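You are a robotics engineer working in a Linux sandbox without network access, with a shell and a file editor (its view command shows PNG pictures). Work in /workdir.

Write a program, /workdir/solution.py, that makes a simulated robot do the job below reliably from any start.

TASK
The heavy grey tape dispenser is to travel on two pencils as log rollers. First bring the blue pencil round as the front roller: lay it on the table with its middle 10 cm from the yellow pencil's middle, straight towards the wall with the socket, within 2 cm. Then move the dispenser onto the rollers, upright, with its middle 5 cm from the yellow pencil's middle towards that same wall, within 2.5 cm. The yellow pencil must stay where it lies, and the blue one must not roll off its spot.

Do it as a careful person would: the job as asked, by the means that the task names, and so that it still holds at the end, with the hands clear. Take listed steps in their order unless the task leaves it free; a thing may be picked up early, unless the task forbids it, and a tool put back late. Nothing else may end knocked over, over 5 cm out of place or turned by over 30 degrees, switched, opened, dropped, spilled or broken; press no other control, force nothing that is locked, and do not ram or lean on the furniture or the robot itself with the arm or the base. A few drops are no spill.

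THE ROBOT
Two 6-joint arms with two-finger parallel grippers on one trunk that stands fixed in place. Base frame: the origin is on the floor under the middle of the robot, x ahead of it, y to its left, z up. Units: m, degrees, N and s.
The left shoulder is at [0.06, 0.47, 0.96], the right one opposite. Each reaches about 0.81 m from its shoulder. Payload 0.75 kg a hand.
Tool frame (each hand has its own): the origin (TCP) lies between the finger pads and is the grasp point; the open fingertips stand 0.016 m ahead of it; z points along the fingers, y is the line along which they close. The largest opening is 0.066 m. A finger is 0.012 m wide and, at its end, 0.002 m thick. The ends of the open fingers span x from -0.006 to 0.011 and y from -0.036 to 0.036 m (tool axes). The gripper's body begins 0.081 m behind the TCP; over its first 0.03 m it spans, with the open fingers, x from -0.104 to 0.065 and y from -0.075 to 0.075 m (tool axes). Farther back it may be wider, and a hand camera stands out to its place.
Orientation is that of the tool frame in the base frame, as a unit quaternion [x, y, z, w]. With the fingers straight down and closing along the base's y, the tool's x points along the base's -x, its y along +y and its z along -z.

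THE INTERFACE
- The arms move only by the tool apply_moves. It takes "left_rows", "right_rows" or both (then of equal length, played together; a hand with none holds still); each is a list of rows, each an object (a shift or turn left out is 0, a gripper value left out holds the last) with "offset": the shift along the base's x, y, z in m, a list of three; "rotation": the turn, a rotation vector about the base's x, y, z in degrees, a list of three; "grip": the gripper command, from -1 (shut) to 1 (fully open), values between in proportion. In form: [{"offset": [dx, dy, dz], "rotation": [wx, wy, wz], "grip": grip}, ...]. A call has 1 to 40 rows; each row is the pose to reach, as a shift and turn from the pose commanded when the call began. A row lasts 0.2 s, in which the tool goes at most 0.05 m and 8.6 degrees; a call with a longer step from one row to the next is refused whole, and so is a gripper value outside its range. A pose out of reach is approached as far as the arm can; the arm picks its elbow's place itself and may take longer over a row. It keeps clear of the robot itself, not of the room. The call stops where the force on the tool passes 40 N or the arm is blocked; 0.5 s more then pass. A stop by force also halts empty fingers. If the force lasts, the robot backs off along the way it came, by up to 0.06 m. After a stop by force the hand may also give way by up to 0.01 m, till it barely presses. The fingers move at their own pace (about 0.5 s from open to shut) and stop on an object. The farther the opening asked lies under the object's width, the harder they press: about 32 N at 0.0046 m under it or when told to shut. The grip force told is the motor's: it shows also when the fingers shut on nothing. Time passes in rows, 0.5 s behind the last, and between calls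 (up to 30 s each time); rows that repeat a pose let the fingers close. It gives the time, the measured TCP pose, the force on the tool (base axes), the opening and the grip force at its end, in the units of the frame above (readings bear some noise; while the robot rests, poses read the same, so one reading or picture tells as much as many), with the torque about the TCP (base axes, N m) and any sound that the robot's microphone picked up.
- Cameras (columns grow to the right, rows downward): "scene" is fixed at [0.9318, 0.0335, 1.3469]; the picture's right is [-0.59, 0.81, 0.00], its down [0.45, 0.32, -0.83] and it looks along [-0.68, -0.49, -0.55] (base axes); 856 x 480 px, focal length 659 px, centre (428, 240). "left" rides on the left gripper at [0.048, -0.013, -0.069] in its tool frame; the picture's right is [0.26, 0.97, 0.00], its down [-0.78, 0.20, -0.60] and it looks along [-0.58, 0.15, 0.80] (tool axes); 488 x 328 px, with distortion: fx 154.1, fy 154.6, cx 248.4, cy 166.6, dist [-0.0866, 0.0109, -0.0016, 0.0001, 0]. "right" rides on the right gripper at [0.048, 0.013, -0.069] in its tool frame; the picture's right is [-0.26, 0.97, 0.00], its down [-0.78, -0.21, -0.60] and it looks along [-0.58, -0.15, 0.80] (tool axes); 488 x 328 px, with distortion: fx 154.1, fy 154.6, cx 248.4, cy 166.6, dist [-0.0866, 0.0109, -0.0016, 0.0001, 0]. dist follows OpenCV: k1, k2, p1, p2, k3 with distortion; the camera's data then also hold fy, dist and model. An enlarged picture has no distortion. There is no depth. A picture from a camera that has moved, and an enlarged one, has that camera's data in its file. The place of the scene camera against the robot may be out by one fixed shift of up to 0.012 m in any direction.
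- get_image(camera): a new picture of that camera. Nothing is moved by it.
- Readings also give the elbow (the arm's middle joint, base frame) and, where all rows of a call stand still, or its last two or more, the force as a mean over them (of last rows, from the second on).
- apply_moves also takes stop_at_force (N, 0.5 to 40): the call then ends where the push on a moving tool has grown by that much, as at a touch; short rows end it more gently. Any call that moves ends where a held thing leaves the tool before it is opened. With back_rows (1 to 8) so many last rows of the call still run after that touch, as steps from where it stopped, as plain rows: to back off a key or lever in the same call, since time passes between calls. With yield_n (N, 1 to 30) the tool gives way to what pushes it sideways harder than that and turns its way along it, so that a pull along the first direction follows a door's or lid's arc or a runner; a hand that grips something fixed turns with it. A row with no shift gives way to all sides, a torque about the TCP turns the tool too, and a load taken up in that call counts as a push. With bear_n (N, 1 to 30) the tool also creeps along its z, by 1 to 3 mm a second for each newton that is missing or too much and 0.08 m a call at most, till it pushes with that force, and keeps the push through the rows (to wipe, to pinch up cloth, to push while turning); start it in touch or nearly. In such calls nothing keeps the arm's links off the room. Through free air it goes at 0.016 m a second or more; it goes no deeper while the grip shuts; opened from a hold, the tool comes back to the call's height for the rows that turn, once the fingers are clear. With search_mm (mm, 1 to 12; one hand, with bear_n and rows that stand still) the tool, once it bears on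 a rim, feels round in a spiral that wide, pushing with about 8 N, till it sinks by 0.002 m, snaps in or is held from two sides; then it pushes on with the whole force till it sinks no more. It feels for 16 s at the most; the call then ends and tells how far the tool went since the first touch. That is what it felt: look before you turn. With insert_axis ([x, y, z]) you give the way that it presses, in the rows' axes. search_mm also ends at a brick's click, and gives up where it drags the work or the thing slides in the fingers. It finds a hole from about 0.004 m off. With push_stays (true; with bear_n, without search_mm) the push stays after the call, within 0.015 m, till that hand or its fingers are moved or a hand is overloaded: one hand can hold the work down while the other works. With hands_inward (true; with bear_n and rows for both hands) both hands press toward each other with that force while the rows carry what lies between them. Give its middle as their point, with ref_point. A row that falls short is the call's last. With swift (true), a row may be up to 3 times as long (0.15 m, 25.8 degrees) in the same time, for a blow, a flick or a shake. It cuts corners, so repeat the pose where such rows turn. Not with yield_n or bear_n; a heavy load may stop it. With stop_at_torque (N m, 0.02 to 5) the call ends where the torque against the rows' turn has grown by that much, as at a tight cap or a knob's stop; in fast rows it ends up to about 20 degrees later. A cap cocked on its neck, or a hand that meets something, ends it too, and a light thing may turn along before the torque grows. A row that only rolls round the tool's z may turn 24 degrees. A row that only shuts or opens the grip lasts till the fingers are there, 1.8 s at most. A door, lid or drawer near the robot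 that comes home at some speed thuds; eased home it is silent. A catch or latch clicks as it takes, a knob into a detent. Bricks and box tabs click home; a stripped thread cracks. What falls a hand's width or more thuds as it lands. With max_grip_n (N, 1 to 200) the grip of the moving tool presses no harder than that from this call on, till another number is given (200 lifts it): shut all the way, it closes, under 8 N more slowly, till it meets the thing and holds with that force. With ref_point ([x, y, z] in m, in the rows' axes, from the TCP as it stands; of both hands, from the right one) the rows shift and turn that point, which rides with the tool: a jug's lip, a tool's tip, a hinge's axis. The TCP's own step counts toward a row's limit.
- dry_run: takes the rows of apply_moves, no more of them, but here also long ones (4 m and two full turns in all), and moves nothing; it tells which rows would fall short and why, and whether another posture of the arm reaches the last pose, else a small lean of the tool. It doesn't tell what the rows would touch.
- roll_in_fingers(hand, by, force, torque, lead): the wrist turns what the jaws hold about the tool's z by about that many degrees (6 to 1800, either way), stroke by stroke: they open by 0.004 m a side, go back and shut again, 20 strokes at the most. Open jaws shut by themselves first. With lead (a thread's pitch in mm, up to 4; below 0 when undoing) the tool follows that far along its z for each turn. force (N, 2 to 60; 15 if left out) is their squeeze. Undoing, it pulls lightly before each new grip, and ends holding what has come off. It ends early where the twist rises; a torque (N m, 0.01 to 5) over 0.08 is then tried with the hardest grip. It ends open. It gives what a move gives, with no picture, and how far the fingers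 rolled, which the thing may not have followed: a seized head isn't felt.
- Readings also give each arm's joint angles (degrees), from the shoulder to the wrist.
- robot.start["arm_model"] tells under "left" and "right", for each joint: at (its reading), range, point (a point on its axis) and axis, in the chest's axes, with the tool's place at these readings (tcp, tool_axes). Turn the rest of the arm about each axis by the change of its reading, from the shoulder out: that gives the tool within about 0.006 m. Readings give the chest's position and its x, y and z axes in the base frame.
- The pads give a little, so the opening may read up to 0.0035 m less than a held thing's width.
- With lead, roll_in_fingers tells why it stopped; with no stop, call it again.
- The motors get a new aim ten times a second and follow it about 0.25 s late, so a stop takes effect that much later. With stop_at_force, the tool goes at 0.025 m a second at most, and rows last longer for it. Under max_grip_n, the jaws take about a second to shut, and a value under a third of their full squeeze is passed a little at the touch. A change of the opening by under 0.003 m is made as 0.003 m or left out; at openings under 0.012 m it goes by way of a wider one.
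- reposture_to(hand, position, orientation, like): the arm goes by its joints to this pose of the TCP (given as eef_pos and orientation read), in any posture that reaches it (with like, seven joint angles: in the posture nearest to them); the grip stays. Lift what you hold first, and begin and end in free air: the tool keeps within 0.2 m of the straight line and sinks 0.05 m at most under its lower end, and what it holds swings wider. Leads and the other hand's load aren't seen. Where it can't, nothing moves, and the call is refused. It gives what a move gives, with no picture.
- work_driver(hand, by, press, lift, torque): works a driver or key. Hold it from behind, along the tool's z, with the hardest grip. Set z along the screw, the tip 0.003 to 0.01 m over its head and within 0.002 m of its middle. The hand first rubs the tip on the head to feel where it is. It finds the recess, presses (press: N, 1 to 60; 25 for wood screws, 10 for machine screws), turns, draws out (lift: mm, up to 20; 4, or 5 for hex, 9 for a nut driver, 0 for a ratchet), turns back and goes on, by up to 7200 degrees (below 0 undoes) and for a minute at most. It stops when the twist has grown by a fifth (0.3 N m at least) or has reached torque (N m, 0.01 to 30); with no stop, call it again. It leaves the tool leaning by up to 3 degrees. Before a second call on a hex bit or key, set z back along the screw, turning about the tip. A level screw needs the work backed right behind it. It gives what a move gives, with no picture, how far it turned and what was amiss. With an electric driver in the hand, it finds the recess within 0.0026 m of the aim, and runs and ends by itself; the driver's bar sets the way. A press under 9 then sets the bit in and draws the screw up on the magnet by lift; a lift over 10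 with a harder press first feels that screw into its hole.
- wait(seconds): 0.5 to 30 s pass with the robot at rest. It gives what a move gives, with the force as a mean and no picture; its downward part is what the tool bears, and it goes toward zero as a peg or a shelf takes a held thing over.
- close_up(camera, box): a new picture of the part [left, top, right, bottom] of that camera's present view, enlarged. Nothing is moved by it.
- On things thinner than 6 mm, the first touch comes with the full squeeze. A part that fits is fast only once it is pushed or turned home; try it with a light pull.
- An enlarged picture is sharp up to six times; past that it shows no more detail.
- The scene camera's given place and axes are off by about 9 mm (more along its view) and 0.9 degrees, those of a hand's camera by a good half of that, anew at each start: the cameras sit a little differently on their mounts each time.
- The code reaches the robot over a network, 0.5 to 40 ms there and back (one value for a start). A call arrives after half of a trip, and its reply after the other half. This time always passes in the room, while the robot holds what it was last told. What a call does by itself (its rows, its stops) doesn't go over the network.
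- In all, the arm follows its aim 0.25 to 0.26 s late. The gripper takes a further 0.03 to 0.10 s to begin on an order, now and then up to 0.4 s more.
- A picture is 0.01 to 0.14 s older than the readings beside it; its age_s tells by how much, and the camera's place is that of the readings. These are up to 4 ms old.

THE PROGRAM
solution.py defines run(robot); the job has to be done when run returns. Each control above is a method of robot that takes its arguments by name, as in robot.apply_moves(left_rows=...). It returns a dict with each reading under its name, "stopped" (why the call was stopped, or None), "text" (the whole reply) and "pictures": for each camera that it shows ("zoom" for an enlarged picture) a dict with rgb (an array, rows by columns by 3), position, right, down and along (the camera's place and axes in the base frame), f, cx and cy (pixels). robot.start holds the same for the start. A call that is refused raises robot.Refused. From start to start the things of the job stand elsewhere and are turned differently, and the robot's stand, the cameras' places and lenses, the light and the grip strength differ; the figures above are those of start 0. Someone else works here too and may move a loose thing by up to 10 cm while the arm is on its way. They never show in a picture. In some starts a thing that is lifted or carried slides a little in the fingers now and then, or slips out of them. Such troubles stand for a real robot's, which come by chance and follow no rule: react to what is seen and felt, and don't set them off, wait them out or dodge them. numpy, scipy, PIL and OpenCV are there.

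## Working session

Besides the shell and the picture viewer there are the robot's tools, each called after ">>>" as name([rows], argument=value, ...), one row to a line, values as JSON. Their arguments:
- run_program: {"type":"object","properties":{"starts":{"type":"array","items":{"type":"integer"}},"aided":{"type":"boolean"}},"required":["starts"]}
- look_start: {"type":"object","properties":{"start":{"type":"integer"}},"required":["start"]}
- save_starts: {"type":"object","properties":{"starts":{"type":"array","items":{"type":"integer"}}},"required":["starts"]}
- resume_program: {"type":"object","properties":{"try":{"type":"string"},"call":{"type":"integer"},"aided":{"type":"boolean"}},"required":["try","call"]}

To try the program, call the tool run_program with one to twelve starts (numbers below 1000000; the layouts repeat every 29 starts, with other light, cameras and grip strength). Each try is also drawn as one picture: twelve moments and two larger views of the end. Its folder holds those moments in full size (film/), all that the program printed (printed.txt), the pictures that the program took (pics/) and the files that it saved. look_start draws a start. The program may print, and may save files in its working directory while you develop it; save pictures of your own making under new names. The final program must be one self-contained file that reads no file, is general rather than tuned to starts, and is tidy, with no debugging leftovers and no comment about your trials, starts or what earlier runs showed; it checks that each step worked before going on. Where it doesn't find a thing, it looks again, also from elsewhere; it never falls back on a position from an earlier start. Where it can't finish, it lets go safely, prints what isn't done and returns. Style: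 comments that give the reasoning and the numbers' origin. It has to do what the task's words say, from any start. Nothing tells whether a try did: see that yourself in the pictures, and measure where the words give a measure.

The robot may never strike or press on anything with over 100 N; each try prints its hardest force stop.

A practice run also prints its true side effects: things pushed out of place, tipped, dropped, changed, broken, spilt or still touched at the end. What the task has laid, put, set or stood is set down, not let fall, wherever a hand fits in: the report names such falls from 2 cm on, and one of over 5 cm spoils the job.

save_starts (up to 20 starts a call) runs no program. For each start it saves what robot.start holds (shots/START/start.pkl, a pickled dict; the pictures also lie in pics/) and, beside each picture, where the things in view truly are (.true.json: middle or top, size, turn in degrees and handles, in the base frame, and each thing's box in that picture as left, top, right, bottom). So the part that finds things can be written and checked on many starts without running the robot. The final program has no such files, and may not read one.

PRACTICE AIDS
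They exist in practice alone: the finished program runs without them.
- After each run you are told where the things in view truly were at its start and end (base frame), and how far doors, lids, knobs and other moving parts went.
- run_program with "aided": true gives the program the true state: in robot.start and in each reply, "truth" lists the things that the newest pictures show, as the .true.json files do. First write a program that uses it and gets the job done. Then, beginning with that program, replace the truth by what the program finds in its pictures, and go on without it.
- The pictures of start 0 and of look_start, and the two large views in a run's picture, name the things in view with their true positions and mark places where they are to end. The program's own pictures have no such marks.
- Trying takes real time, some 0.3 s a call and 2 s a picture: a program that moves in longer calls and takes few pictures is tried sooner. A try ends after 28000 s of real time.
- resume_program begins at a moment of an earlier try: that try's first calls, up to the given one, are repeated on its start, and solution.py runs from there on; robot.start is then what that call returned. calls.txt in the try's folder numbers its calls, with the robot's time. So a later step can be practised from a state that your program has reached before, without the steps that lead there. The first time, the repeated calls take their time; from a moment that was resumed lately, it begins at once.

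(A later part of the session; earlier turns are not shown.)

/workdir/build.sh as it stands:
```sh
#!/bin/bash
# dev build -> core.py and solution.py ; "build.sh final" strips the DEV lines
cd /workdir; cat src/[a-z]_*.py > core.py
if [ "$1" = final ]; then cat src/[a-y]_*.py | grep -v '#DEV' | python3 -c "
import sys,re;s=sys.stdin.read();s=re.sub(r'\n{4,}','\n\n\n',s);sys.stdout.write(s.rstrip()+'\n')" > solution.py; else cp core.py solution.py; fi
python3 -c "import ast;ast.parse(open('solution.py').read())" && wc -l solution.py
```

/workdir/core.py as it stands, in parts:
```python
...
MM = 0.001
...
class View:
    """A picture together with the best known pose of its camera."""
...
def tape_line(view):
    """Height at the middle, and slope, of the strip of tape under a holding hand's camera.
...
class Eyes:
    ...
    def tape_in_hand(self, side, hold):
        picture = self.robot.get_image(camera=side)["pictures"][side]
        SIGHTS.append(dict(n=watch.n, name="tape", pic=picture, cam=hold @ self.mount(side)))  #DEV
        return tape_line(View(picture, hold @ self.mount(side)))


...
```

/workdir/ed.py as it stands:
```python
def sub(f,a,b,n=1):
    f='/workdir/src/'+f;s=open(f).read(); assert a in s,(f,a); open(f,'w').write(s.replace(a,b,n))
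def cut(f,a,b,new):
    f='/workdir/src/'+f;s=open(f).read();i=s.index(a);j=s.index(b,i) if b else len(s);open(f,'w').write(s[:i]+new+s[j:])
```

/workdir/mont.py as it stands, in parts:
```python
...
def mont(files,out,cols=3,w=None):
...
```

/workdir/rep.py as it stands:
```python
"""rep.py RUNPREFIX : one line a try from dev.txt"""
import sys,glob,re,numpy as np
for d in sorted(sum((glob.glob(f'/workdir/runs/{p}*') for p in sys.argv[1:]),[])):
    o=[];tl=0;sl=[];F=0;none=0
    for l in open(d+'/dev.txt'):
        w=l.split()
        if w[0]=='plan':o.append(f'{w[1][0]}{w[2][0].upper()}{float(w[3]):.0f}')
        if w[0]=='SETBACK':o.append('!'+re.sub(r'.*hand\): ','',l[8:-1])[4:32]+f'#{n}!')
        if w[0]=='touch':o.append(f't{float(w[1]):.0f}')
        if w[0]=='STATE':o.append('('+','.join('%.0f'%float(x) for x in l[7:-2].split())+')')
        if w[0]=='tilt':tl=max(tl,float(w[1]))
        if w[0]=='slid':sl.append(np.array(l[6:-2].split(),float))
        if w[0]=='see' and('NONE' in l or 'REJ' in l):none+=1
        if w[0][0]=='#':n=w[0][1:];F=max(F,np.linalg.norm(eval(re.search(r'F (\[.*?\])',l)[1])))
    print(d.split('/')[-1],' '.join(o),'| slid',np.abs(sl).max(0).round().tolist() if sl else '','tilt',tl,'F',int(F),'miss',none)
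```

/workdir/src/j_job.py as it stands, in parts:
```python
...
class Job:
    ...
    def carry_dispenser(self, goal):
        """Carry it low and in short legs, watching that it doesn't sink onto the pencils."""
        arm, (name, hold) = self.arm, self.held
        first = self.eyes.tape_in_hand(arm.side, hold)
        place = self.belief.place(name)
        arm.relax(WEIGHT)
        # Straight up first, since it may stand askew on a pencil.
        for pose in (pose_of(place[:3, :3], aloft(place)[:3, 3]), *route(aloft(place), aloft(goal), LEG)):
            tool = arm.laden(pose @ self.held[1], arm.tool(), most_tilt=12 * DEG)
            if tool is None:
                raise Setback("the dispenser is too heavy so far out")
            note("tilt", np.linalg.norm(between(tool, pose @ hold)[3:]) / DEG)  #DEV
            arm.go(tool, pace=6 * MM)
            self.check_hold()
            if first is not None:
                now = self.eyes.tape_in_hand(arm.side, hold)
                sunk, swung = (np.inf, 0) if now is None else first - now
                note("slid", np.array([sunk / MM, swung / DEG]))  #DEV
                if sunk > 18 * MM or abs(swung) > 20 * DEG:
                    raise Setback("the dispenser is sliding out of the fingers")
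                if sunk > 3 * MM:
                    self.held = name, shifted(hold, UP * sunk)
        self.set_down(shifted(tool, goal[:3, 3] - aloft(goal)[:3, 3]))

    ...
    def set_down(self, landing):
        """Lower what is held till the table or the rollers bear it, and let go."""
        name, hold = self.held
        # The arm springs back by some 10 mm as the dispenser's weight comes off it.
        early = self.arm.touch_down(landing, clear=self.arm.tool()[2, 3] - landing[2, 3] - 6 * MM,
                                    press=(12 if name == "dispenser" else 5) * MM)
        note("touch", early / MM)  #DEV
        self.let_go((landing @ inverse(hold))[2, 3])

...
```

View /workdir/runs/014_start23/film.png

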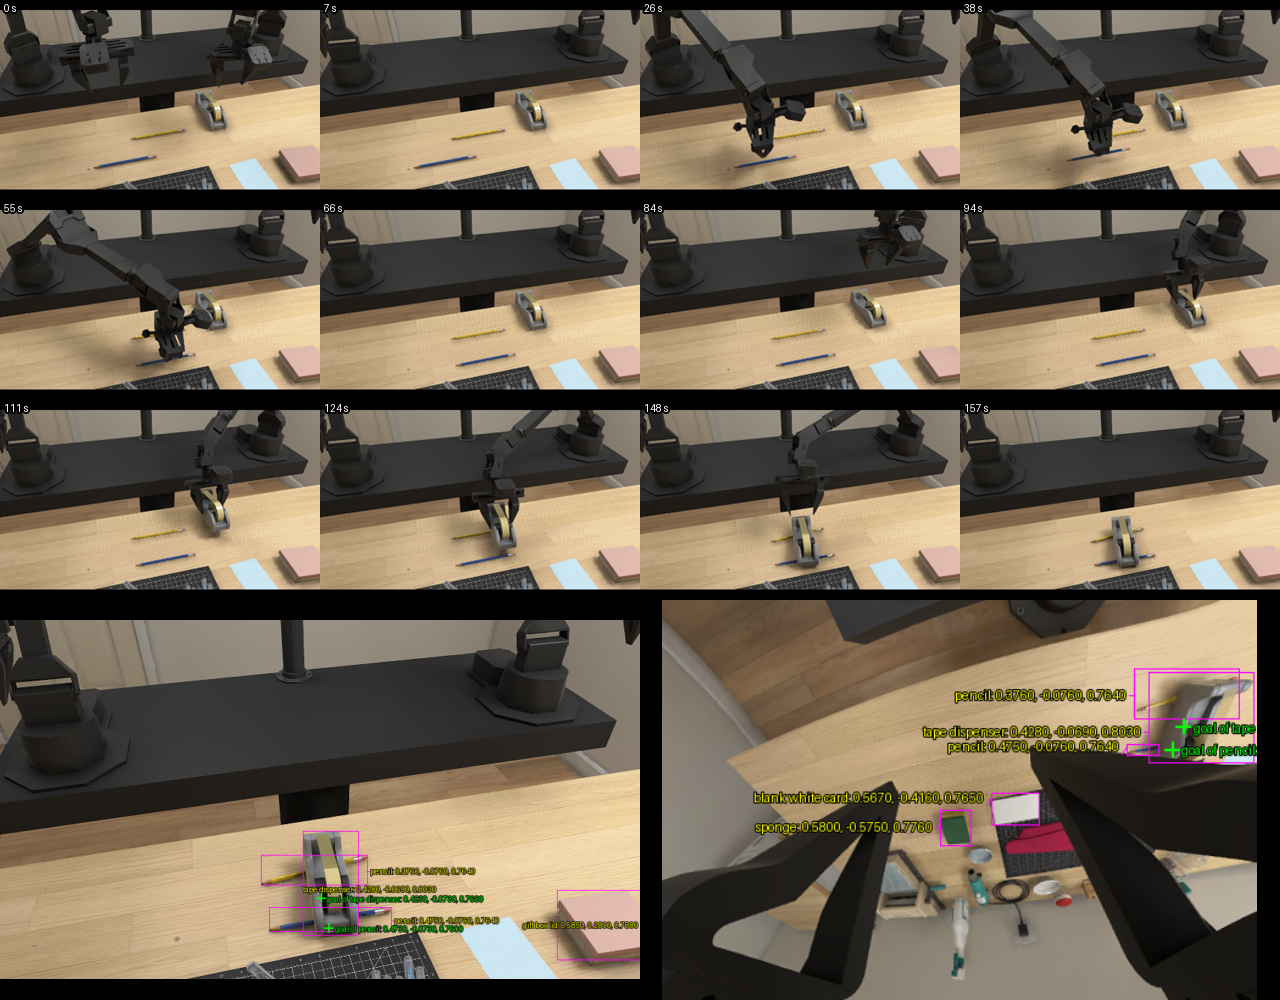

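```bash
cd /workdir; tail -62 runs/014_start23/dev.txt | cut -c1-170; cat t_tape.py; cat mont.py
```

```text
tilt 0.0
  #120 t123.3 left 4 [393.8  -1.9 818.9] F [-10.8, 22.7, -1.9] T [-0.29, -0.14, -0.21] w 0.058 24.8   
go left [ 0.395 -0.001  0.819] left [-0.7  1.3  0.1]
tilt 0.0
  #121 t124.5 left 3 [397.4 -11.1 818.8] F [-11.0, 24.1, -3.2] T [-0.23, -0.18, -0.17] w 0.058 24.9   
go left [ 0.399 -0.012  0.819] left [-0.288 -0.163  0.166]
tilt 0.0
  #122 t125.7 left 3 [401.  -22.1 817.7] F [-11.5, 25.4, -3.6] T [-0.21, -0.18, -0.18] w 0.058 24.7   
go left [ 0.403 -0.023  0.819] left [0.1 0.2 1.3]
tilt 0.0
  #123 t126.8 left 3 [405.3 -33.1 817.9] F [-4.7, 9.8, -1.7] T [0.27, 0.16, 0.18] w 0.058 25.5   
go left [ 0.407 -0.034  0.819] left [-0.243  0.456  1.035]
tilt 0.0
  #124 t128.0 left 3 [408.8 -42.  817.8] F [-14.0, 29.4, -3.7] T [-0.24, -0.17, -0.12] w 0.058 24.9   
go left [ 0.411 -0.044  0.819] left [ 0.3 -1.3  1.1]
tilt 1.2
  #125 t129.3 left 4 [413.  -54.9 818.3] F [-15.4, 31.5, -3.3] T [-0.2, -0.04, -0.11] w 0.058 25.5   
go left [ 0.415 -0.055  0.819] left [0.083 0.895 0.574]
tilt 4.7
  #126 t130.7 left 3 [418.1 -63.6 818.2] F [-5.9, 12.3, -1.0] T [0.22, 0.22, 0.11] w 0.058 24.9   
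go left [ 0.419 -0.066  0.819] left [-0.809 -1.059  0.618]
  #127 t131.6 left 2 [416.8 -66.5 813.3] F [2.3, -6.7, -1.2] T [0.42, 0.02, 0.1] w 0.058 24.6   
go left [ 0.419 -0.066  0.812] left [ 0.5  1.8 -1.1]
  #128 t132.6 left 2 [419.1 -62.9 808.6] F [2.8, -5.8, -2.2] T [-0.13, 0.13, -0.05] w 0.058 25.1   
go left [ 0.419 -0.066  0.809] left [-1.8 -1.8  0.6]
  #129 t133.5 left 2 [418.9 -62.2 805.9] F [-1.0, 2.1, -0.9] T [0.14, 0.2, 0.07] w 0.058 25.4   
go left [ 0.419 -0.066  0.806] left [-1.6 -2.5  0.3]
  #130 t134.5 left 2 [418.9 -62.  803.7] F [-2.2, 1.2, -0.4] T [0.3, 0.29, 0.19] w 0.058 25.5   
go left [ 0.419 -0.066  0.803] left [-1.6 -2.7 -0.5]
  #131 t135.4 left 2 [419.1 -62.1 801.5] F [-0.5, -0.1, 0.1] T [0.24, 0.26, 0.19] w 0.058 25.3   
go left [ 0.419 -0.066  0.8  ] left [-1.8 -2.6 -1.3]
  #132 t136.4 left 2 [420.6 -61.9 800.4] F [5.1, -9.2, 1.3] T [0.36, 0.45, 0.18] w 0.058 25.3   
go left [ 0.419 -0.066  0.797] left [-3.2 -2.8 -3.2]
  #133 t137.3 left 2 [421.  -62.3 799.9] F [2.4, -6.8, 3.0] T [0.42, 0.44, 0.19] w 0.058 24.5   
go left [ 0.419 -0.066  0.794] left [-3.6 -2.4 -5.7]
  #134 t138.3 left 2 [421.2 -62.4 797.9] F [-3.1, 5.2, 2.6] T [0.43, 0.42, 0.21] w 0.058 25.4   
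go left [ 0.419 -0.066  0.791] left [-3.8 -2.3 -6.7]
  #135 t139.2 left 2 [421.7 -63.1 797.3] F [-1.7, 1.5, 5.0] T [0.51, 0.42, 0.21] w 0.058 25.1   
go left [ 0.419 -0.066  0.788] left [-4.3 -1.6 -9.1]
  #136 t140.2 left 2 [422.9 -63.8 797. ] F [2.6, -7.6, 6.2] T [0.62, 0.39, 0.19] w 0.058 24.9   
go left [ 0.419 -0.066  0.785] left [ -5.5  -0.9 -11.8]
  #137 t141.2 left 2 [423.2 -64.2 797. ] F [-2.7, 5.0, 8.1] T [0.68, 0.37, 0.22] w 0.058 24.7   
go left [ 0.419 -0.066  0.782] left [ -5.8  -0.5 -14.8]
touch 0.761
  #138 t142.1 left 2 [423.3 -62.9 798.1] F [-3.2, 6.3, -3.9] T [0.26, 0.21, 0.18] w 0.058 25.2   
  #139 t143.7 left 4 [425.  -63.8 799.5] F [1.4, -4.6, -3.1] T [0.16, -0.03, 0.03] w 0.066 0.0   
  #140 t145.0 left 4 [418.7 -63.7 814.2] F [15.6, -29.8, -5.8] T [0.15, 0.13, 0.12] w 0.066 0.1   
go left [ 0.419 -0.064  0.812] left [-1.8  0.6 -2.1]
  #141 t146.3 left 4 [404.2 -62.7 832.8] F [12.5, -27.1, -5.8] T [-0.26, 0.04, -0.09] w 0.066 0.0   
go left [ 0.405 -0.063  0.833] left [-0.679  0.859  0.339]
  #142 t147.7 left 4 [382.8 -62.  868.6] F [12.3, -27.1, -4.2] T [-0.29, -0.08, -0.21] w 0.066 0.1   
go left [ 0.384 -0.061  0.867] left [-0.8  2.1 -1.8]
  #143 t149.1 left 4 [350.1 -59.6 917.6] F [10.1, -26.4, -1.9] T [-0.24, -0.16, -0.22] w 0.066 0.1   
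go left [ 0.351 -0.058  0.917] left [-0.5  2.7 -0.4]
  #144 t150.8 left 6 [400.1 -20.  966.9] F [-17.5, 23.5, -7.7] T [-0.24, -0.27, 0.06] w 0.066 0.0   
go left [ 0.402 -0.021  0.96 ] left [-0.5 -0.5 -6.9]
see #145 yellow left 0.03 whole [377.  -72.7 -84.7  -0.1   0.    0. ] [8.3 8.1 4. ] err [1.0, 3.3, -0.7]
see #146 blue left 0.03 whole [478.2 -73.2 -92.4  -1.4  -0.   -0.3] [2.7 2.6 4. ] err [3.2, 2.8, -0.4]
see #147 dispenser left 0.03 whole [431.1 -66.2  -4.6   9.5  -3.   -0.7] [ 22.2   1.6 104. ] err [3.1, 2.8, 0.4]
STATE [2.3 2.9 6.8]
  #148 t156.8 left 22 [ 298.8  467.2 1064.6] F [5.9, -1.6, -1.8] T [-0.12, -0.35, 0.03] w 0.066 0.0   
go left [0.3  0.47 1.05] left [ -1.1   1.1 -13.8]
from core import *;import pickle,sys,itertools
for r in sys.argv[1:]:
    S=[s for s in pickle.load(open(f'runs/{r}/sights.pkl','rb')) if s['name']=='tape']
    for k,(c,G) in enumerate(itertools.groupby(S,key=lambda s:s['cam'].round(4).tobytes())):
        a=[tape_line(View(s['pic'],s['cam'])) for s in G];a=np.array([[np.nan]*2 if x is None else x for x in a])/[MM,DEG]
        if len(a)>3:print(r,len(a),a[0].round(1),'dz',(a-a[0])[1:,0].round(1),'max swing',np.abs(a-a[0])[:,1].max().round(1))
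import sys
from PIL import Image, ImageDraw
def mont(files,out,cols=3,w=None):
    ims=[Image.open(f).convert('RGB') if isinstance(f,str) else Image.fromarray(f) for f in files]
    w=w or max(i.width for i in ims)
    ims=[i.resize((w,int(i.height*w/i.width)),Image.LANCZOS) if i.width!=w else i for i in ims]
    h=max(i.height for i in ims)
    W=Image.new('RGB',(w*cols,h*((len(ims)+cols-1)//cols)))
    for k,i in enumerate(ims):
        if isinstance(files[k],str): ImageDraw.Draw(i).text((4,4),files[k][-30:],fill='red')
        W.paste(i,(w*(k%cols),h*(k//cols)))
    W.save(out)
if __name__=='__main__':
    mont(sys.argv[4:],sys.argv[1],int(sys.argv[2]),int(sys.argv[3]))
```

```bash
cd /workdir && python3 - <<'E'
from core import *;import pickle;from mont import mont
ims=[]
for r in('014_start23','014_start27','014_start0','011_start27','011_start2'):
    S=[s for s in pickle.load(open(f'runs/{r}/sights.pkl','rb')) if s['name']=='tape']
    s=S[0];ims.append(s['pic']['rgb']);print(r,s['cam'][:3,3]/MM,tape_line(View(s['pic'],s['cam'])))
mont(ims,'/tmp/m.png',3)
E
```

```text
014_start23 [-78.614 -10.518  65.29 ] None
014_start27 [-89.551 -13.51   65.081] None
014_start0 [-72.045  12.671  64.934] [0.067 0.16 ]
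011_start27 [-85.262 -13.306  70.712] [0.083 0.392]
011_start2 [-46.386  -9.758  91.047] [0.068 0.161]
```

View /tmp/m.png

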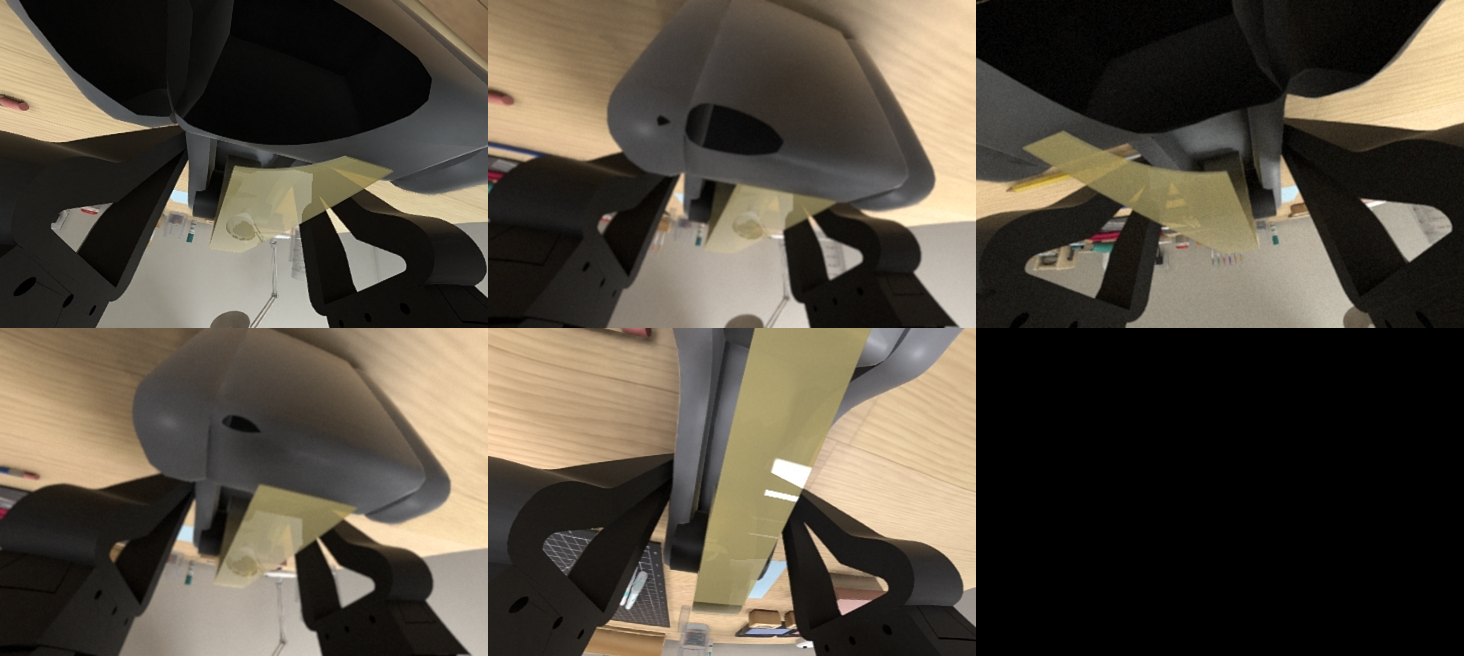

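```bash
cd /workdir && python3 - <<'E'
from ed import *
sub('j_job.py','''        # The arm springs back by some 10 mm as the dispenser's weight comes off it.
''','''        # The hand falls 8 mm short once most of the dispenser's weight has come off it.
''')
sub('j_job.py','press=(12 if','press=(8 if')
sub('j_job.py','''            if first is not None:
''','''            if first is None: self.eyes.tape_in_hand(arm.side, hold)  #DEV
            if first is not None:
''')
E
./build.sh
```

```text
1386 solution.py
```

>>> run_program(starts=[3,4,5,7,9,14,22,24], aided=true)

```text
start 3: the program ran to its end; ended at 187 s after 189 calls; force stops 0; side effects: none; picture: runs/015_start3/film.png
truly, at the start (base frame, m): pencil middle [0.396, -0.111, 0.764], turned -90.0 degrees; table front strip top [0.325, -0.07, 0.76], turned -90.0 degrees; tape dispenser middle [0.341, 0.205, 0.796], turned 0.0 degrees; pencil middle [0.301, 0.068, 0.764], turned -90.0 degrees; pen cap middle [0.536, 0.146, 0.771], turned -105.0 degrees; pen cap middle [0.553, 0.154, 0.771], turned 72.0 degrees; blue card middle [0.535, 0.285, 0.76], its own corners [[0.476, 0.322, 0.76], [0.481, 0.24, 0.76], [0.594, 0.248, 0.76], [0.589, 0.33, 0.76]], 100% lying open; pen cap middle [0.546, 0.1, 0.771], turned -103.0 degrees; pen cap middle [0.56, 0.125, 0.771], turned -95.0 degrees; pen cap middle [0.556, 0.111, 0.771], turned 74.0 degrees; water brush middle [0.514, -0.019, 0.772], turned 147.0 degrees; harbour brush pen middle [0.589, 0.13, 0.77], turned -105.0 degrees; lagoon brush pen middle [0.606, 0.137, 0.77], turned 72.0 degrees; gift box lid middle [0.535, 0.43, 0.788], turned -94.0 degrees; melon brush pen middle [0.599, 0.086, 0.77], turned -103.0 degrees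; brush head middle [0.57, 0.022, 0.772], turned 151.0 degrees
truly, at the end (base frame, m): pencil middle [0.403, 0.068, 0.764], turned -90.0 degrees; table front strip top [0.325, -0.07, 0.76], turned -90.0 degrees; tape dispenser middle [0.353, 0.066, 0.803], turned 0.0 degrees; pencil middle [0.302, 0.068, 0.764], turned -90.0 degrees; sponge middle [0.53, -0.425, 0.776]; tumbler middle [0.54, 0.57, 0.806], turned -90.0 degrees; blue card middle [0.535, 0.285, 0.76], its own corners [[0.476, 0.322, 0.76], [0.481, 0.24, 0.76], [0.594, 0.248, 0.76], [0.589, 0.33, 0.76]], 100% lying open; blank white card middle [0.517, -0.266, 0.765], its own corners [[0.475, -0.322, 0.765], [0.557, -0.323, 0.765], [0.559, -0.21, 0.765], [0.477, -0.209, 0.765]], 100% lying open
done
calls 189 t 187.1 off [1.4, 2.7, 2.3]

start 4: the program ran to its end; ended at 132 s after 143 calls; force stops 0; side effects: none; picture: runs/015_start4/film.png
truly, at the start (base frame, m): pencil middle [0.457, -0.106, 0.764], turned -90.0 degrees; table front strip top [0.375, -0.17, 0.76], turned -90.0 degrees; tape dispenser middle [0.42, 0.194, 0.796], turned 0.0 degrees; pencil middle [0.366, -0.03, 0.764], turned -90.0 degrees; blue card middle [0.585, 0.185, 0.76], its own corners [[0.526, 0.222, 0.76], [0.531, 0.14, 0.76], [0.644, 0.148, 0.76], [0.639, 0.23, 0.76]], 100% lying open; pen cap middle [0.586, 0.046, 0.771], turned -105.0 degrees; pen cap middle [0.603, 0.054, 0.771], turned 72.0 degrees; gift box lid middle [0.585, 0.33, 0.788], turned -94.0 degrees; pen cap middle [0.61, 0.025, 0.771], turned -95.0 degrees; gift box middle [0.585, 0.33, 0.776], turned -94.0 degrees; pen cap middle [0.596, 0.0, 0.771], turned -103.0 degrees; pen cap middle [0.606, 0.011, 0.771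], turned 74.0 degrees; harbour brush pen middle [0.638, 0.03, 0.77], turned -105.0 degrees; water brush middle [0.564, -0.119, 0.772], turned 147.0 degrees; lagoon brush pen middle [0.656, 0.037, 0.77], turned 72.0 degrees; foxglove brush pen middle [0.663, 0.01, 0.77], turned -95.0 degrees
truly, at the end (base frame, m): pencil middle [0.468, -0.026, 0.764], turned -90.0 degrees; table front strip top [0.375, -0.17, 0.76], turned -90.0 degrees; tape dispenser middle [0.416, -0.031, 0.803], turned 0.0 degrees; pencil middle [0.366, -0.031, 0.764], turned -90.0 degrees; sponge middle [0.58, -0.525, 0.776]; blank white card middle [0.567, -0.366, 0.765], its own corners [[0.525, -0.422, 0.765], [0.607, -0.423, 0.765], [0.609, -0.31, 0.765], [0.527, -0.309, 0.765]], 100% lying open
done
calls 143 t 132.2 off [0.6, 4.9, 0.7]

start 5: the program ran to its end; ended at 576 s after 574 calls; force stops 0; side effects: pencil was pushed out of place; pencil was to be left alone; picture: runs/015_start5/film.png
truly, at the start (base frame, m): pencil middle [0.478, -0.151, 0.764], turned -90.0 degrees; table front strip top [0.375, -0.22, 0.76], turned -90.0 degrees; tape dispenser middle [0.349, 0.167, 0.796], turned 0.0 degrees; pencil middle [0.38, -0.051, 0.764], turned -90.0 degrees; water brush middle [0.564, -0.169, 0.772], turned 147.0 degrees; brush head middle [0.62, -0.128, 0.772], turned 151.0 degrees; pen cap middle [0.596, -0.05, 0.771], turned -103.0 degrees; blue card middle [0.585, 0.135, 0.76], its own corners [[0.526, 0.172, 0.76], [0.531, 0.09, 0.76], [0.644, 0.098, 0.76], [0.639, 0.18, 0.76]], 100% lying open; blank white card middle [0.567, -0.416, 0.765], its own corners [[0.525, -0.472, 0.765], [0.607, -0.473, 0.765], [0.609, -0.36, 0.765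], [0.527, -0.359, 0.765]], 100% lying open; gift box lid middle [0.585, 0.28, 0.788], turned -94.0 degrees; flamingo card middle [0.669, -0.148, 0.765], its own corners [[0.607, -0.115, 0.765], [0.618, -0.197, 0.765], [0.73, -0.181, 0.765], [0.719, -0.1, 0.765]], 100% lying open; melon brush pen middle [0.649, -0.064, 0.77], turned -103.0 degrees; gift box middle [0.585, 0.28, 0.776], turned -94.0 degrees; rosehip brush pen middle [0.659, -0.053, 0.77], turned 74.0 degrees; glass craft mat middle [0.7, -0.221, 0.762], turned -90.0 degrees; lagoon brush pen middle [0.656, -0.013, 0.77], turned 72.0 degrees
truly, at the end (base frame, m): pencil middle [0.487, -0.048, 0.764], turned -90.0 degrees; table front strip top [0.375, -0.22, 0.76], turned -90.0 degrees; tape dispenser middle [0.381, 0.074, 0.796], turned 3.0 degrees; pencil middle [0.379, -0.05, 0.764], turned 90.0 degrees; tumbler middle [0.59, 0.42, 0.806], turned -90.0 degrees; blank white card middle [0.567, -0.416, 0.765], its own corners [[0.525, -0.472, 0.765], [0.607, -0.473, 0.765], [0.609, -0.36, 0.765], [0.527, -0.359, 0.765]], 100% lying open; sponge middle [0.58, -0.575, 0.776]; gift box lid middle [0.585, 0.28, 0.788], turned -94.0 degrees; gift box middle [0.585, 0.28, 0.776], turned -94.0 degrees
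not done
calls 574 t 576.1 off [1.7, 8.0, 132.1]

start 7: the program ran to its end; ended at 141 s after 148 calls; force stops 0; side effects: none; picture: runs/015_start7/film.png
truly, at the start (base frame, m): pencil middle [0.423, -0.169, 0.764], turned -90.0 degrees; table front strip top [0.325, -0.12, 0.76], turned -90.0 degrees; tape dispenser middle [0.385, 0.242, 0.796], turned 0.0 degrees; pencil middle [0.33, 0.03, 0.764], turned -90.0 degrees; embossing folder middle [0.671, -0.75, 0.813], turned to -0.0 degrees (shut 0.0, open 104.0); press bed middle [0.675, -0.75, 0.807], slid to 0.0 (shut 0.0, open 0.235); sponge middle [0.53, -0.475, 0.776]; pen cap middle [0.536, 0.096, 0.771], turned -105.0 degrees; pen cap middle [0.553, 0.104, 0.771], turned 72.0 degrees; pen cap middle [0.546, 0.05, 0.771], turned -103.0 degrees; pen cap middle [0.56, 0.075, 0.771], turned -95.0 degrees; pen cap middle [0.556, 0.061, 0.771], turned 74.0 degrees; blue card middle [0.535, 0.235, 0.76], its own corners [[0.476, 0.272, 0.76], [0.481, 0.19, 0.76], [0.594, 0.198, 0.76], [0.589, 0.28, 0.76]], 100% lying open; water brush middle [0.514, -0.069, 0.772], turned 147.0 degrees; harbour brush pen middle [0.589, 0.08, 0.77], turned -105.0 degrees; brush head middle [0.57, -0.028, 0.772], turned 151.0 degrees
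truly, at the end (base frame, m): pencil middle [0.428, 0.029, 0.764], turned -91.0 degrees; table front strip top [0.325, -0.12, 0.76], turned -90.0 degrees; tape dispenser middle [0.383, 0.028, 0.803], turned 0.0 degrees; pencil middle [0.331, 0.029, 0.764], turned -90.0 degrees; tumbler middle [0.54, 0.52, 0.806], turned -90.0 degrees; gift box lid middle [0.535, 0.38, 0.788], turned -94.0 degrees; sponge middle [0.53, -0.475, 0.776]; gift box middle [0.535, 0.38, 0.776], turned -94.0 degrees; blank white card middle [0.517, -0.316, 0.765], its own corners [[0.475, -0.372, 0.765], [0.557, -0.373, 0.765], [0.559, -0.26, 0.765], [0.477, -0.259, 0.765]], 100% lying open; blue card middle [0.535, 0.235, 0.76], its own corners [[0.476, 0.272, 0.76], [0.481, 0.19, 0.76], [0.594, 0.198, 0.76], [0.589, 0.28, 0.76]], 100% lying open
truly, parts that move: embossing folder turns from 0 (shut) to 104 (open) degrees: -0 at the start, -0 to -0 on the way, -0 at the end; press bed slides from 0 (shut) to 235 (open) mm: 0 at the start, 0 to 0 on the way, 0 at the end; press crank turns from 0 (shut) to 360 (open) degrees: 0 at the start, 0 to 0 on the way, 0 at the end
done
calls 148 t 141.2 off [0.4, 3.3, 2.4]

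start 9: the program ran to its end; ended at 126 s after 129 calls; force stops 0; side effects: none; picture: runs/015_start9/film.png
truly, at the start (base frame, m): pencil middle [0.415, -0.186, 0.764], turned -90.0 degrees; table front strip top [0.325, -0.22, 0.76], turned -90.0 degrees; tape dispenser middle [0.287, 0.078, 0.796], turned 0.0 degrees; pencil middle [0.319, -0.05, 0.764], turned -90.0 degrees; water brush middle [0.514, -0.169, 0.772], turned 147.0 degrees; brush head middle [0.57, -0.128, 0.772], turned 151.0 degrees; blue card middle [0.535, 0.135, 0.76], its own corners [[0.476, 0.172, 0.76], [0.481, 0.09, 0.76], [0.594, 0.098, 0.76], [0.589, 0.18, 0.76]], 100% lying open; flamingo card middle [0.619, -0.148, 0.765], its own corners [[0.557, -0.115, 0.765], [0.568, -0.197, 0.765], [0.68, -0.181, 0.765], [0.669, -0.1, 0.765]], 100% lying open; gift box lid middle [0.535, 0.28, 0.788], turned -94.0 degrees; blank white card middle [0.517, -0.416, 0.765], its own corners [[0.475, -0.472, 0.765], [0.557, -0.473, 0.765], [0.559, -0.36, 0.765], [0.477, -0.359, 0.765]], 100% lying open; melon brush pen middle [0.599, -0.064, 0.77], turned -103.0 degrees; gift box middle [0.535, 0.28, 0.776], turned -94.0 degrees; rosehip brush pen middle [0.609, -0.053, 0.77], turned 74.0 degrees; glass craft mat middle [0.65, -0.221, 0.762], turned -90.0 degrees; foxglove brush pen middle [0.613, -0.04, 0.77], turned -95.0 degrees; terry cloth middle [0.644, -0.318, 0.772], its own corners [[0.656, -0.223, 0.768], [0.629, -0.369, 0.768], [0.631, -0.452, 0.772], [0.604, -0.241, 0.781]], 52% lying open
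truly, at the end (base frame, m): pencil middle [0.42, -0.051, 0.764], turned -90.0 degrees; table front strip top [0.325, -0.22, 0.76], turned -90.0 degrees; tape dispenser middle [0.366, -0.052, 0.803], turned -1.0 degrees; pencil middle [0.32, -0.051, 0.764], turned -90.0 degrees; tumbler middle [0.54, 0.42, 0.806], turned -90.0 degrees; blank white card middle [0.517, -0.416, 0.765], its own corners [[0.475, -0.472, 0.765], [0.557, -0.473, 0.765], [0.559, -0.36, 0.765], [0.477, -0.359, 0.765]], 100% lying open; sponge middle [0.53, -0.575, 0.776]; gift box middle [0.535, 0.28, 0.776], turned -94.0 degrees; measuring jug middle [0.67, 0.53, 0.832], turned 10.0 degrees
done
calls 129 t 126.1 off [1.4, 2.2, 2.6]

start 14: the program ran to its end; ended at 201 s after 170 calls; force stops 0; side effects: none; picture: runs/015_start14/film.png
truly, at the start (base frame, m): pencil middle [0.402, -0.218, 0.764], turned -90.0 degrees; table front strip top [0.325, -0.17, 0.76], turned -90.0 degrees; tape dispenser middle [0.369, 0.176, 0.796], turned 0.0 degrees; pencil middle [0.311, -0.003, 0.764], turned -90.0 degrees; pen cap middle [0.536, 0.046, 0.771], turned -105.0 degrees; blue card middle [0.535, 0.185, 0.76], its own corners [[0.476, 0.222, 0.76], [0.481, 0.14, 0.76], [0.594, 0.148, 0.76], [0.589, 0.23, 0.76]], 100% lying open; pen cap middle [0.553, 0.054, 0.771], turned 72.0 degrees; pen cap middle [0.56, 0.025, 0.771], turned -95.0 degrees; pen cap middle [0.546, 0.0, 0.771], turned -103.0 degrees; pen cap middle [0.556, 0.011, 0.771], turned 74.0 degrees; harbour brush pen middle [0.588, 0.03, 0.77], turned -105.0 degrees; lagoon brush pen middle [0.606, 0.038, 0.77], turned 72.0 degrees; gift box lid middle [0.535, 0.33, 0.788], turned -94.0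 degrees; gift box middle [0.535, 0.33, 0.776], turned -94.0 degrees; foxglove brush pen middle [0.613, 0.01, 0.77], turned -95.0 degrees; melon brush pen middle [0.599, -0.014, 0.77], turned -103.0 degrees
truly, at the end (base frame, m): pencil middle [0.418, -0.009, 0.764], turned -91.0 degrees; table front strip top [0.325, -0.17, 0.76], turned -90.0 degrees; tape dispenser middle [0.365, -0.001, 0.803], turned -1.0 degrees; pencil middle [0.312, -0.004, 0.764], turned -90.0 degrees; tumbler middle [0.54, 0.47, 0.806], turned -90.0 degrees; sponge middle [0.53, -0.525, 0.776]; gift box lid middle [0.535, 0.33, 0.788], turned -94.0 degrees; blank white card middle [0.517, -0.366, 0.765], its own corners [[0.475, -0.422, 0.765], [0.557, -0.423, 0.765], [0.559, -0.31, 0.765], [0.477, -0.309, 0.765]], 100% lying open; gift box middle [0.535, 0.33, 0.776], turned -94.0 degrees; measuring jug middle [0.67, 0.58, 0.832], turned 10.0 degrees
done
calls 170 t 200.8 off [1.7, 9.1, 3.3]

start 22: the program ran to its end; ended at 203 s after 216 calls; force stops 0; side effects: none; picture: runs/015_start22/film.png
truly, at the start (base frame, m): pencil middle [0.398, -0.133, 0.764], turned -90.0 degrees; table front strip top [0.325, -0.12, 0.76], turned -90.0 degrees; tape dispenser middle [0.384, 0.159, 0.796], turned 0.0 degrees; pencil middle [0.327, 0.024, 0.764], turned -90.0 degrees; water brush middle [0.514, -0.069, 0.772], turned 147.0 degrees; brush head middle [0.57, -0.028, 0.772], turned 151.0 degrees; blank white card middle [0.517, -0.316, 0.765], its own corners [[0.475, -0.372, 0.765], [0.557, -0.373, 0.765], [0.559, -0.26, 0.765], [0.477, -0.259, 0.765]], 100% lying open; pen cap middle [0.536, 0.096, 0.771], turned -105.0 degrees; blue card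 middle [0.535, 0.235, 0.76], its own corners [[0.476, 0.272, 0.76], [0.481, 0.19, 0.76], [0.594, 0.198, 0.76], [0.589, 0.28, 0.76]], 100% lying open; flamingo card middle [0.619, -0.048, 0.765], its own corners [[0.557, -0.015, 0.765], [0.568, -0.097, 0.765], [0.68, -0.081, 0.765], [0.669, 0.0, 0.765]], 100% lying open; terry cloth middle [0.644, -0.218, 0.772], its own corners [[0.656, -0.123, 0.768], [0.629, -0.269, 0.768], [0.631, -0.352, 0.772], [0.604, -0.141, 0.781]], 52% lying open; glass craft mat middle [0.65, -0.121, 0.762], turned -90.0 degrees; gift box lid middle [0.535, 0.38, 0.788], turned -94.0 degrees; harbour brush pen middle [0.589, 0.08, 0.77], turned -105.0 degrees; gift box middle [0.535, 0.38, 0.776], turned -94.0 degrees; lagoon brush pen middle [0.606, 0.087, 0.77], turned 72.0 degrees
truly, at the end (base frame, m): pencil middle [0.424, 0.022, 0.764], turned -90.0 degrees; table front strip top [0.325, -0.12, 0.76], turned -90.0 degrees; tape dispenser middle [0.382, 0.025, 0.803], turned -1.0 degrees; pencil middle [0.328, 0.022, 0.764], turned -90.0 degrees; tumbler middle [0.54, 0.52, 0.806], turned -90.0 degrees; gift box lid middle [0.535, 0.38, 0.788], turned -94.0 degrees; sponge middle [0.53, -0.475, 0.776]; gift box middle [0.535, 0.38, 0.776], turned -94.0 degrees; blank white card middle [0.517, -0.316, 0.765], its own corners [[0.475, -0.372, 0.765], [0.557, -0.373, 0.765], [0.559, -0.26, 0.765], [0.477, -0.259, 0.765]], 100% lying open
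done
calls 216 t 203.3 off [0.1, 3.4, 5.0]

start 24: the program ran to its end; ended at 215 s after 202 calls; force stops 0; side effects: none; picture: runs/015_start24/film.png
truly, at the start (base frame, m): pencil middle [0.424, -0.167, 0.764], turned -90.0 degrees; table front strip top [0.325, -0.17, 0.76], turned -90.0 degrees; tape dispenser middle [0.366, 0.195, 0.796], turned 0.0 degrees; pencil middle [0.328, -0.012, 0.764], turned -90.0 degrees; water brush middle [0.514, -0.119, 0.772], turned 147.0 degrees; brush head middle [0.57, -0.078, 0.772], turned 151.0 degrees; blue card middle [0.535, 0.185, 0.76], its own corners [[0.476, 0.222, 0.76], [0.481, 0.14, 0.76], [0.594, 0.148, 0.76], [0.589, 0.23, 0.76]], 100% lying open; pen cap middle [0.546, 0.0, 0.771], turned -103.0 degrees; gift box lid middle [0.535, 0.33, 0.788], turned -94.0 degrees; pen cap middle [0.556, 0.011, 0.771], turned 74.0 degrees; flamingo card middle [0.619, -0.098, 0.765], its own corners [[0.557, -0.065, 0.765], [0.568, -0.147, 0.765], [0.68, -0.131, 0.765], [0.669, -0.05, 0.765]], 100% lying open; pen cap middle [0.536, 0.046, 0.771], turned -105.0 degrees; gift box middle [0.535, 0.33, 0.776], turned -94.0 degrees; pen cap middle [0.56, 0.025, 0.771], turned -95.0 degrees; pen cap middle [0.553, 0.054, 0.771], turned 72.0 degrees; melon brush pen middle [0.599, -0.014, 0.77], turned -103.0 degrees
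truly, at the end (base frame, m): pencil middle [0.427, -0.012, 0.764], turned -89.0 degrees; table front strip top [0.325, -0.17, 0.76], turned -90.0 degrees; tape dispenser middle [0.383, -0.015, 0.803], turned 5.0 degrees; pencil middle [0.332, -0.015, 0.764], turned -90.0 degrees; tumbler middle [0.54, 0.47, 0.806], turned -90.0 degrees; sponge middle [0.53, -0.525, 0.776]; gift box lid middle [0.535, 0.33, 0.788], turned -94.0 degrees; blank white card middle [0.517, -0.366, 0.765], its own corners [[0.475, -0.422, 0.765], [0.557, -0.423, 0.765], [0.559, -0.31, 0.765], [0.477, -0.309, 0.765]], 100% lying open; gift box middle [0.535, 0.33, 0.776], turned -94.0 degrees; measuring jug middle [0.67, 0.58, 0.832], turned 10.0 degrees
done
calls 202 t 215.4 off [3.8, 0.9, 3.1]
```

```bash
cd /workdir && python3 rep.py 015
```

```text
015_start14 (0,214,176) bR4 t2 t2 (0,7,176) dL0 t-3 (2,9,3) | slid [1.0, 3.0] tilt 0 F 29 miss 31
015_start22 (0,160,135) bR16 t2 t20 (0,3,135) dL0 !dispenser is sliding out of #74! t-4 (0,3,131) dL0 !dispenser is sliding out of #135! t10 (1,3,71) dL0 t-1 (0,3,5) | slid [inf, 11.0] tilt 0 F 35 miss 2
015_start24 (0,154,203) bR4 t4 t4 (0,3,204) dL4 !dispenser has been moved#123! (0,3,156) dL4 t-1 (4,1,3) | slid [1.0, 1.0] tilt 0 F 32 miss 46
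015_start3 (0,179,136) bR20 t5 t6 (0,2,137) dL0 !dispenser is sliding out of #100! t19 (0,3,134) dL0 t-0 (1,3,2) | slid [18.0, 6.0] tilt 0 F 32 miss 23
015_start4 (0,76,224) bR12 t6 t7 (0,5,224) dL20 t-5 (1,5,1) | slid [5.0, 5.0] tilt 0 F 34 miss 6
015_start5 (0,99,230) bR8 t2 t2 (0,12,231) bR12 t1 t29 (0,7,231) dL28 !dispenser is sliding out of #143! t7 (2,8,120) dL28 !held thing left the tool; th#182! (224,7,115) dL20 t0 (224,7,138) yR0 t4 t2 (4,6,139) dL28 !held thing left the tool; th#320! (3,7,129) dL28 !held thing left the tool; th#359! (10,10,90) dL28 t-9 (12,11,4) dR28 t2 (13,10,136) yR0 t3 t2 (2,8,137) dL28 !held thing left the tool; th#568! | slid [17.0, 25.0] tilt 5.3 F 33 miss 25
015_start7 (0,198,210) bR16 t4 t4 (0,2,210) dL0 t-0 (0,3,2) | slid [4.0, 6.0] tilt 0 F 32 miss 4
015_start9 (0,135,147) bR0 t6 t7 (0,2,147) dL20 t-2 (1,2,3) | slid [2.0, 3.0] tilt 0 F 31 miss 7
```

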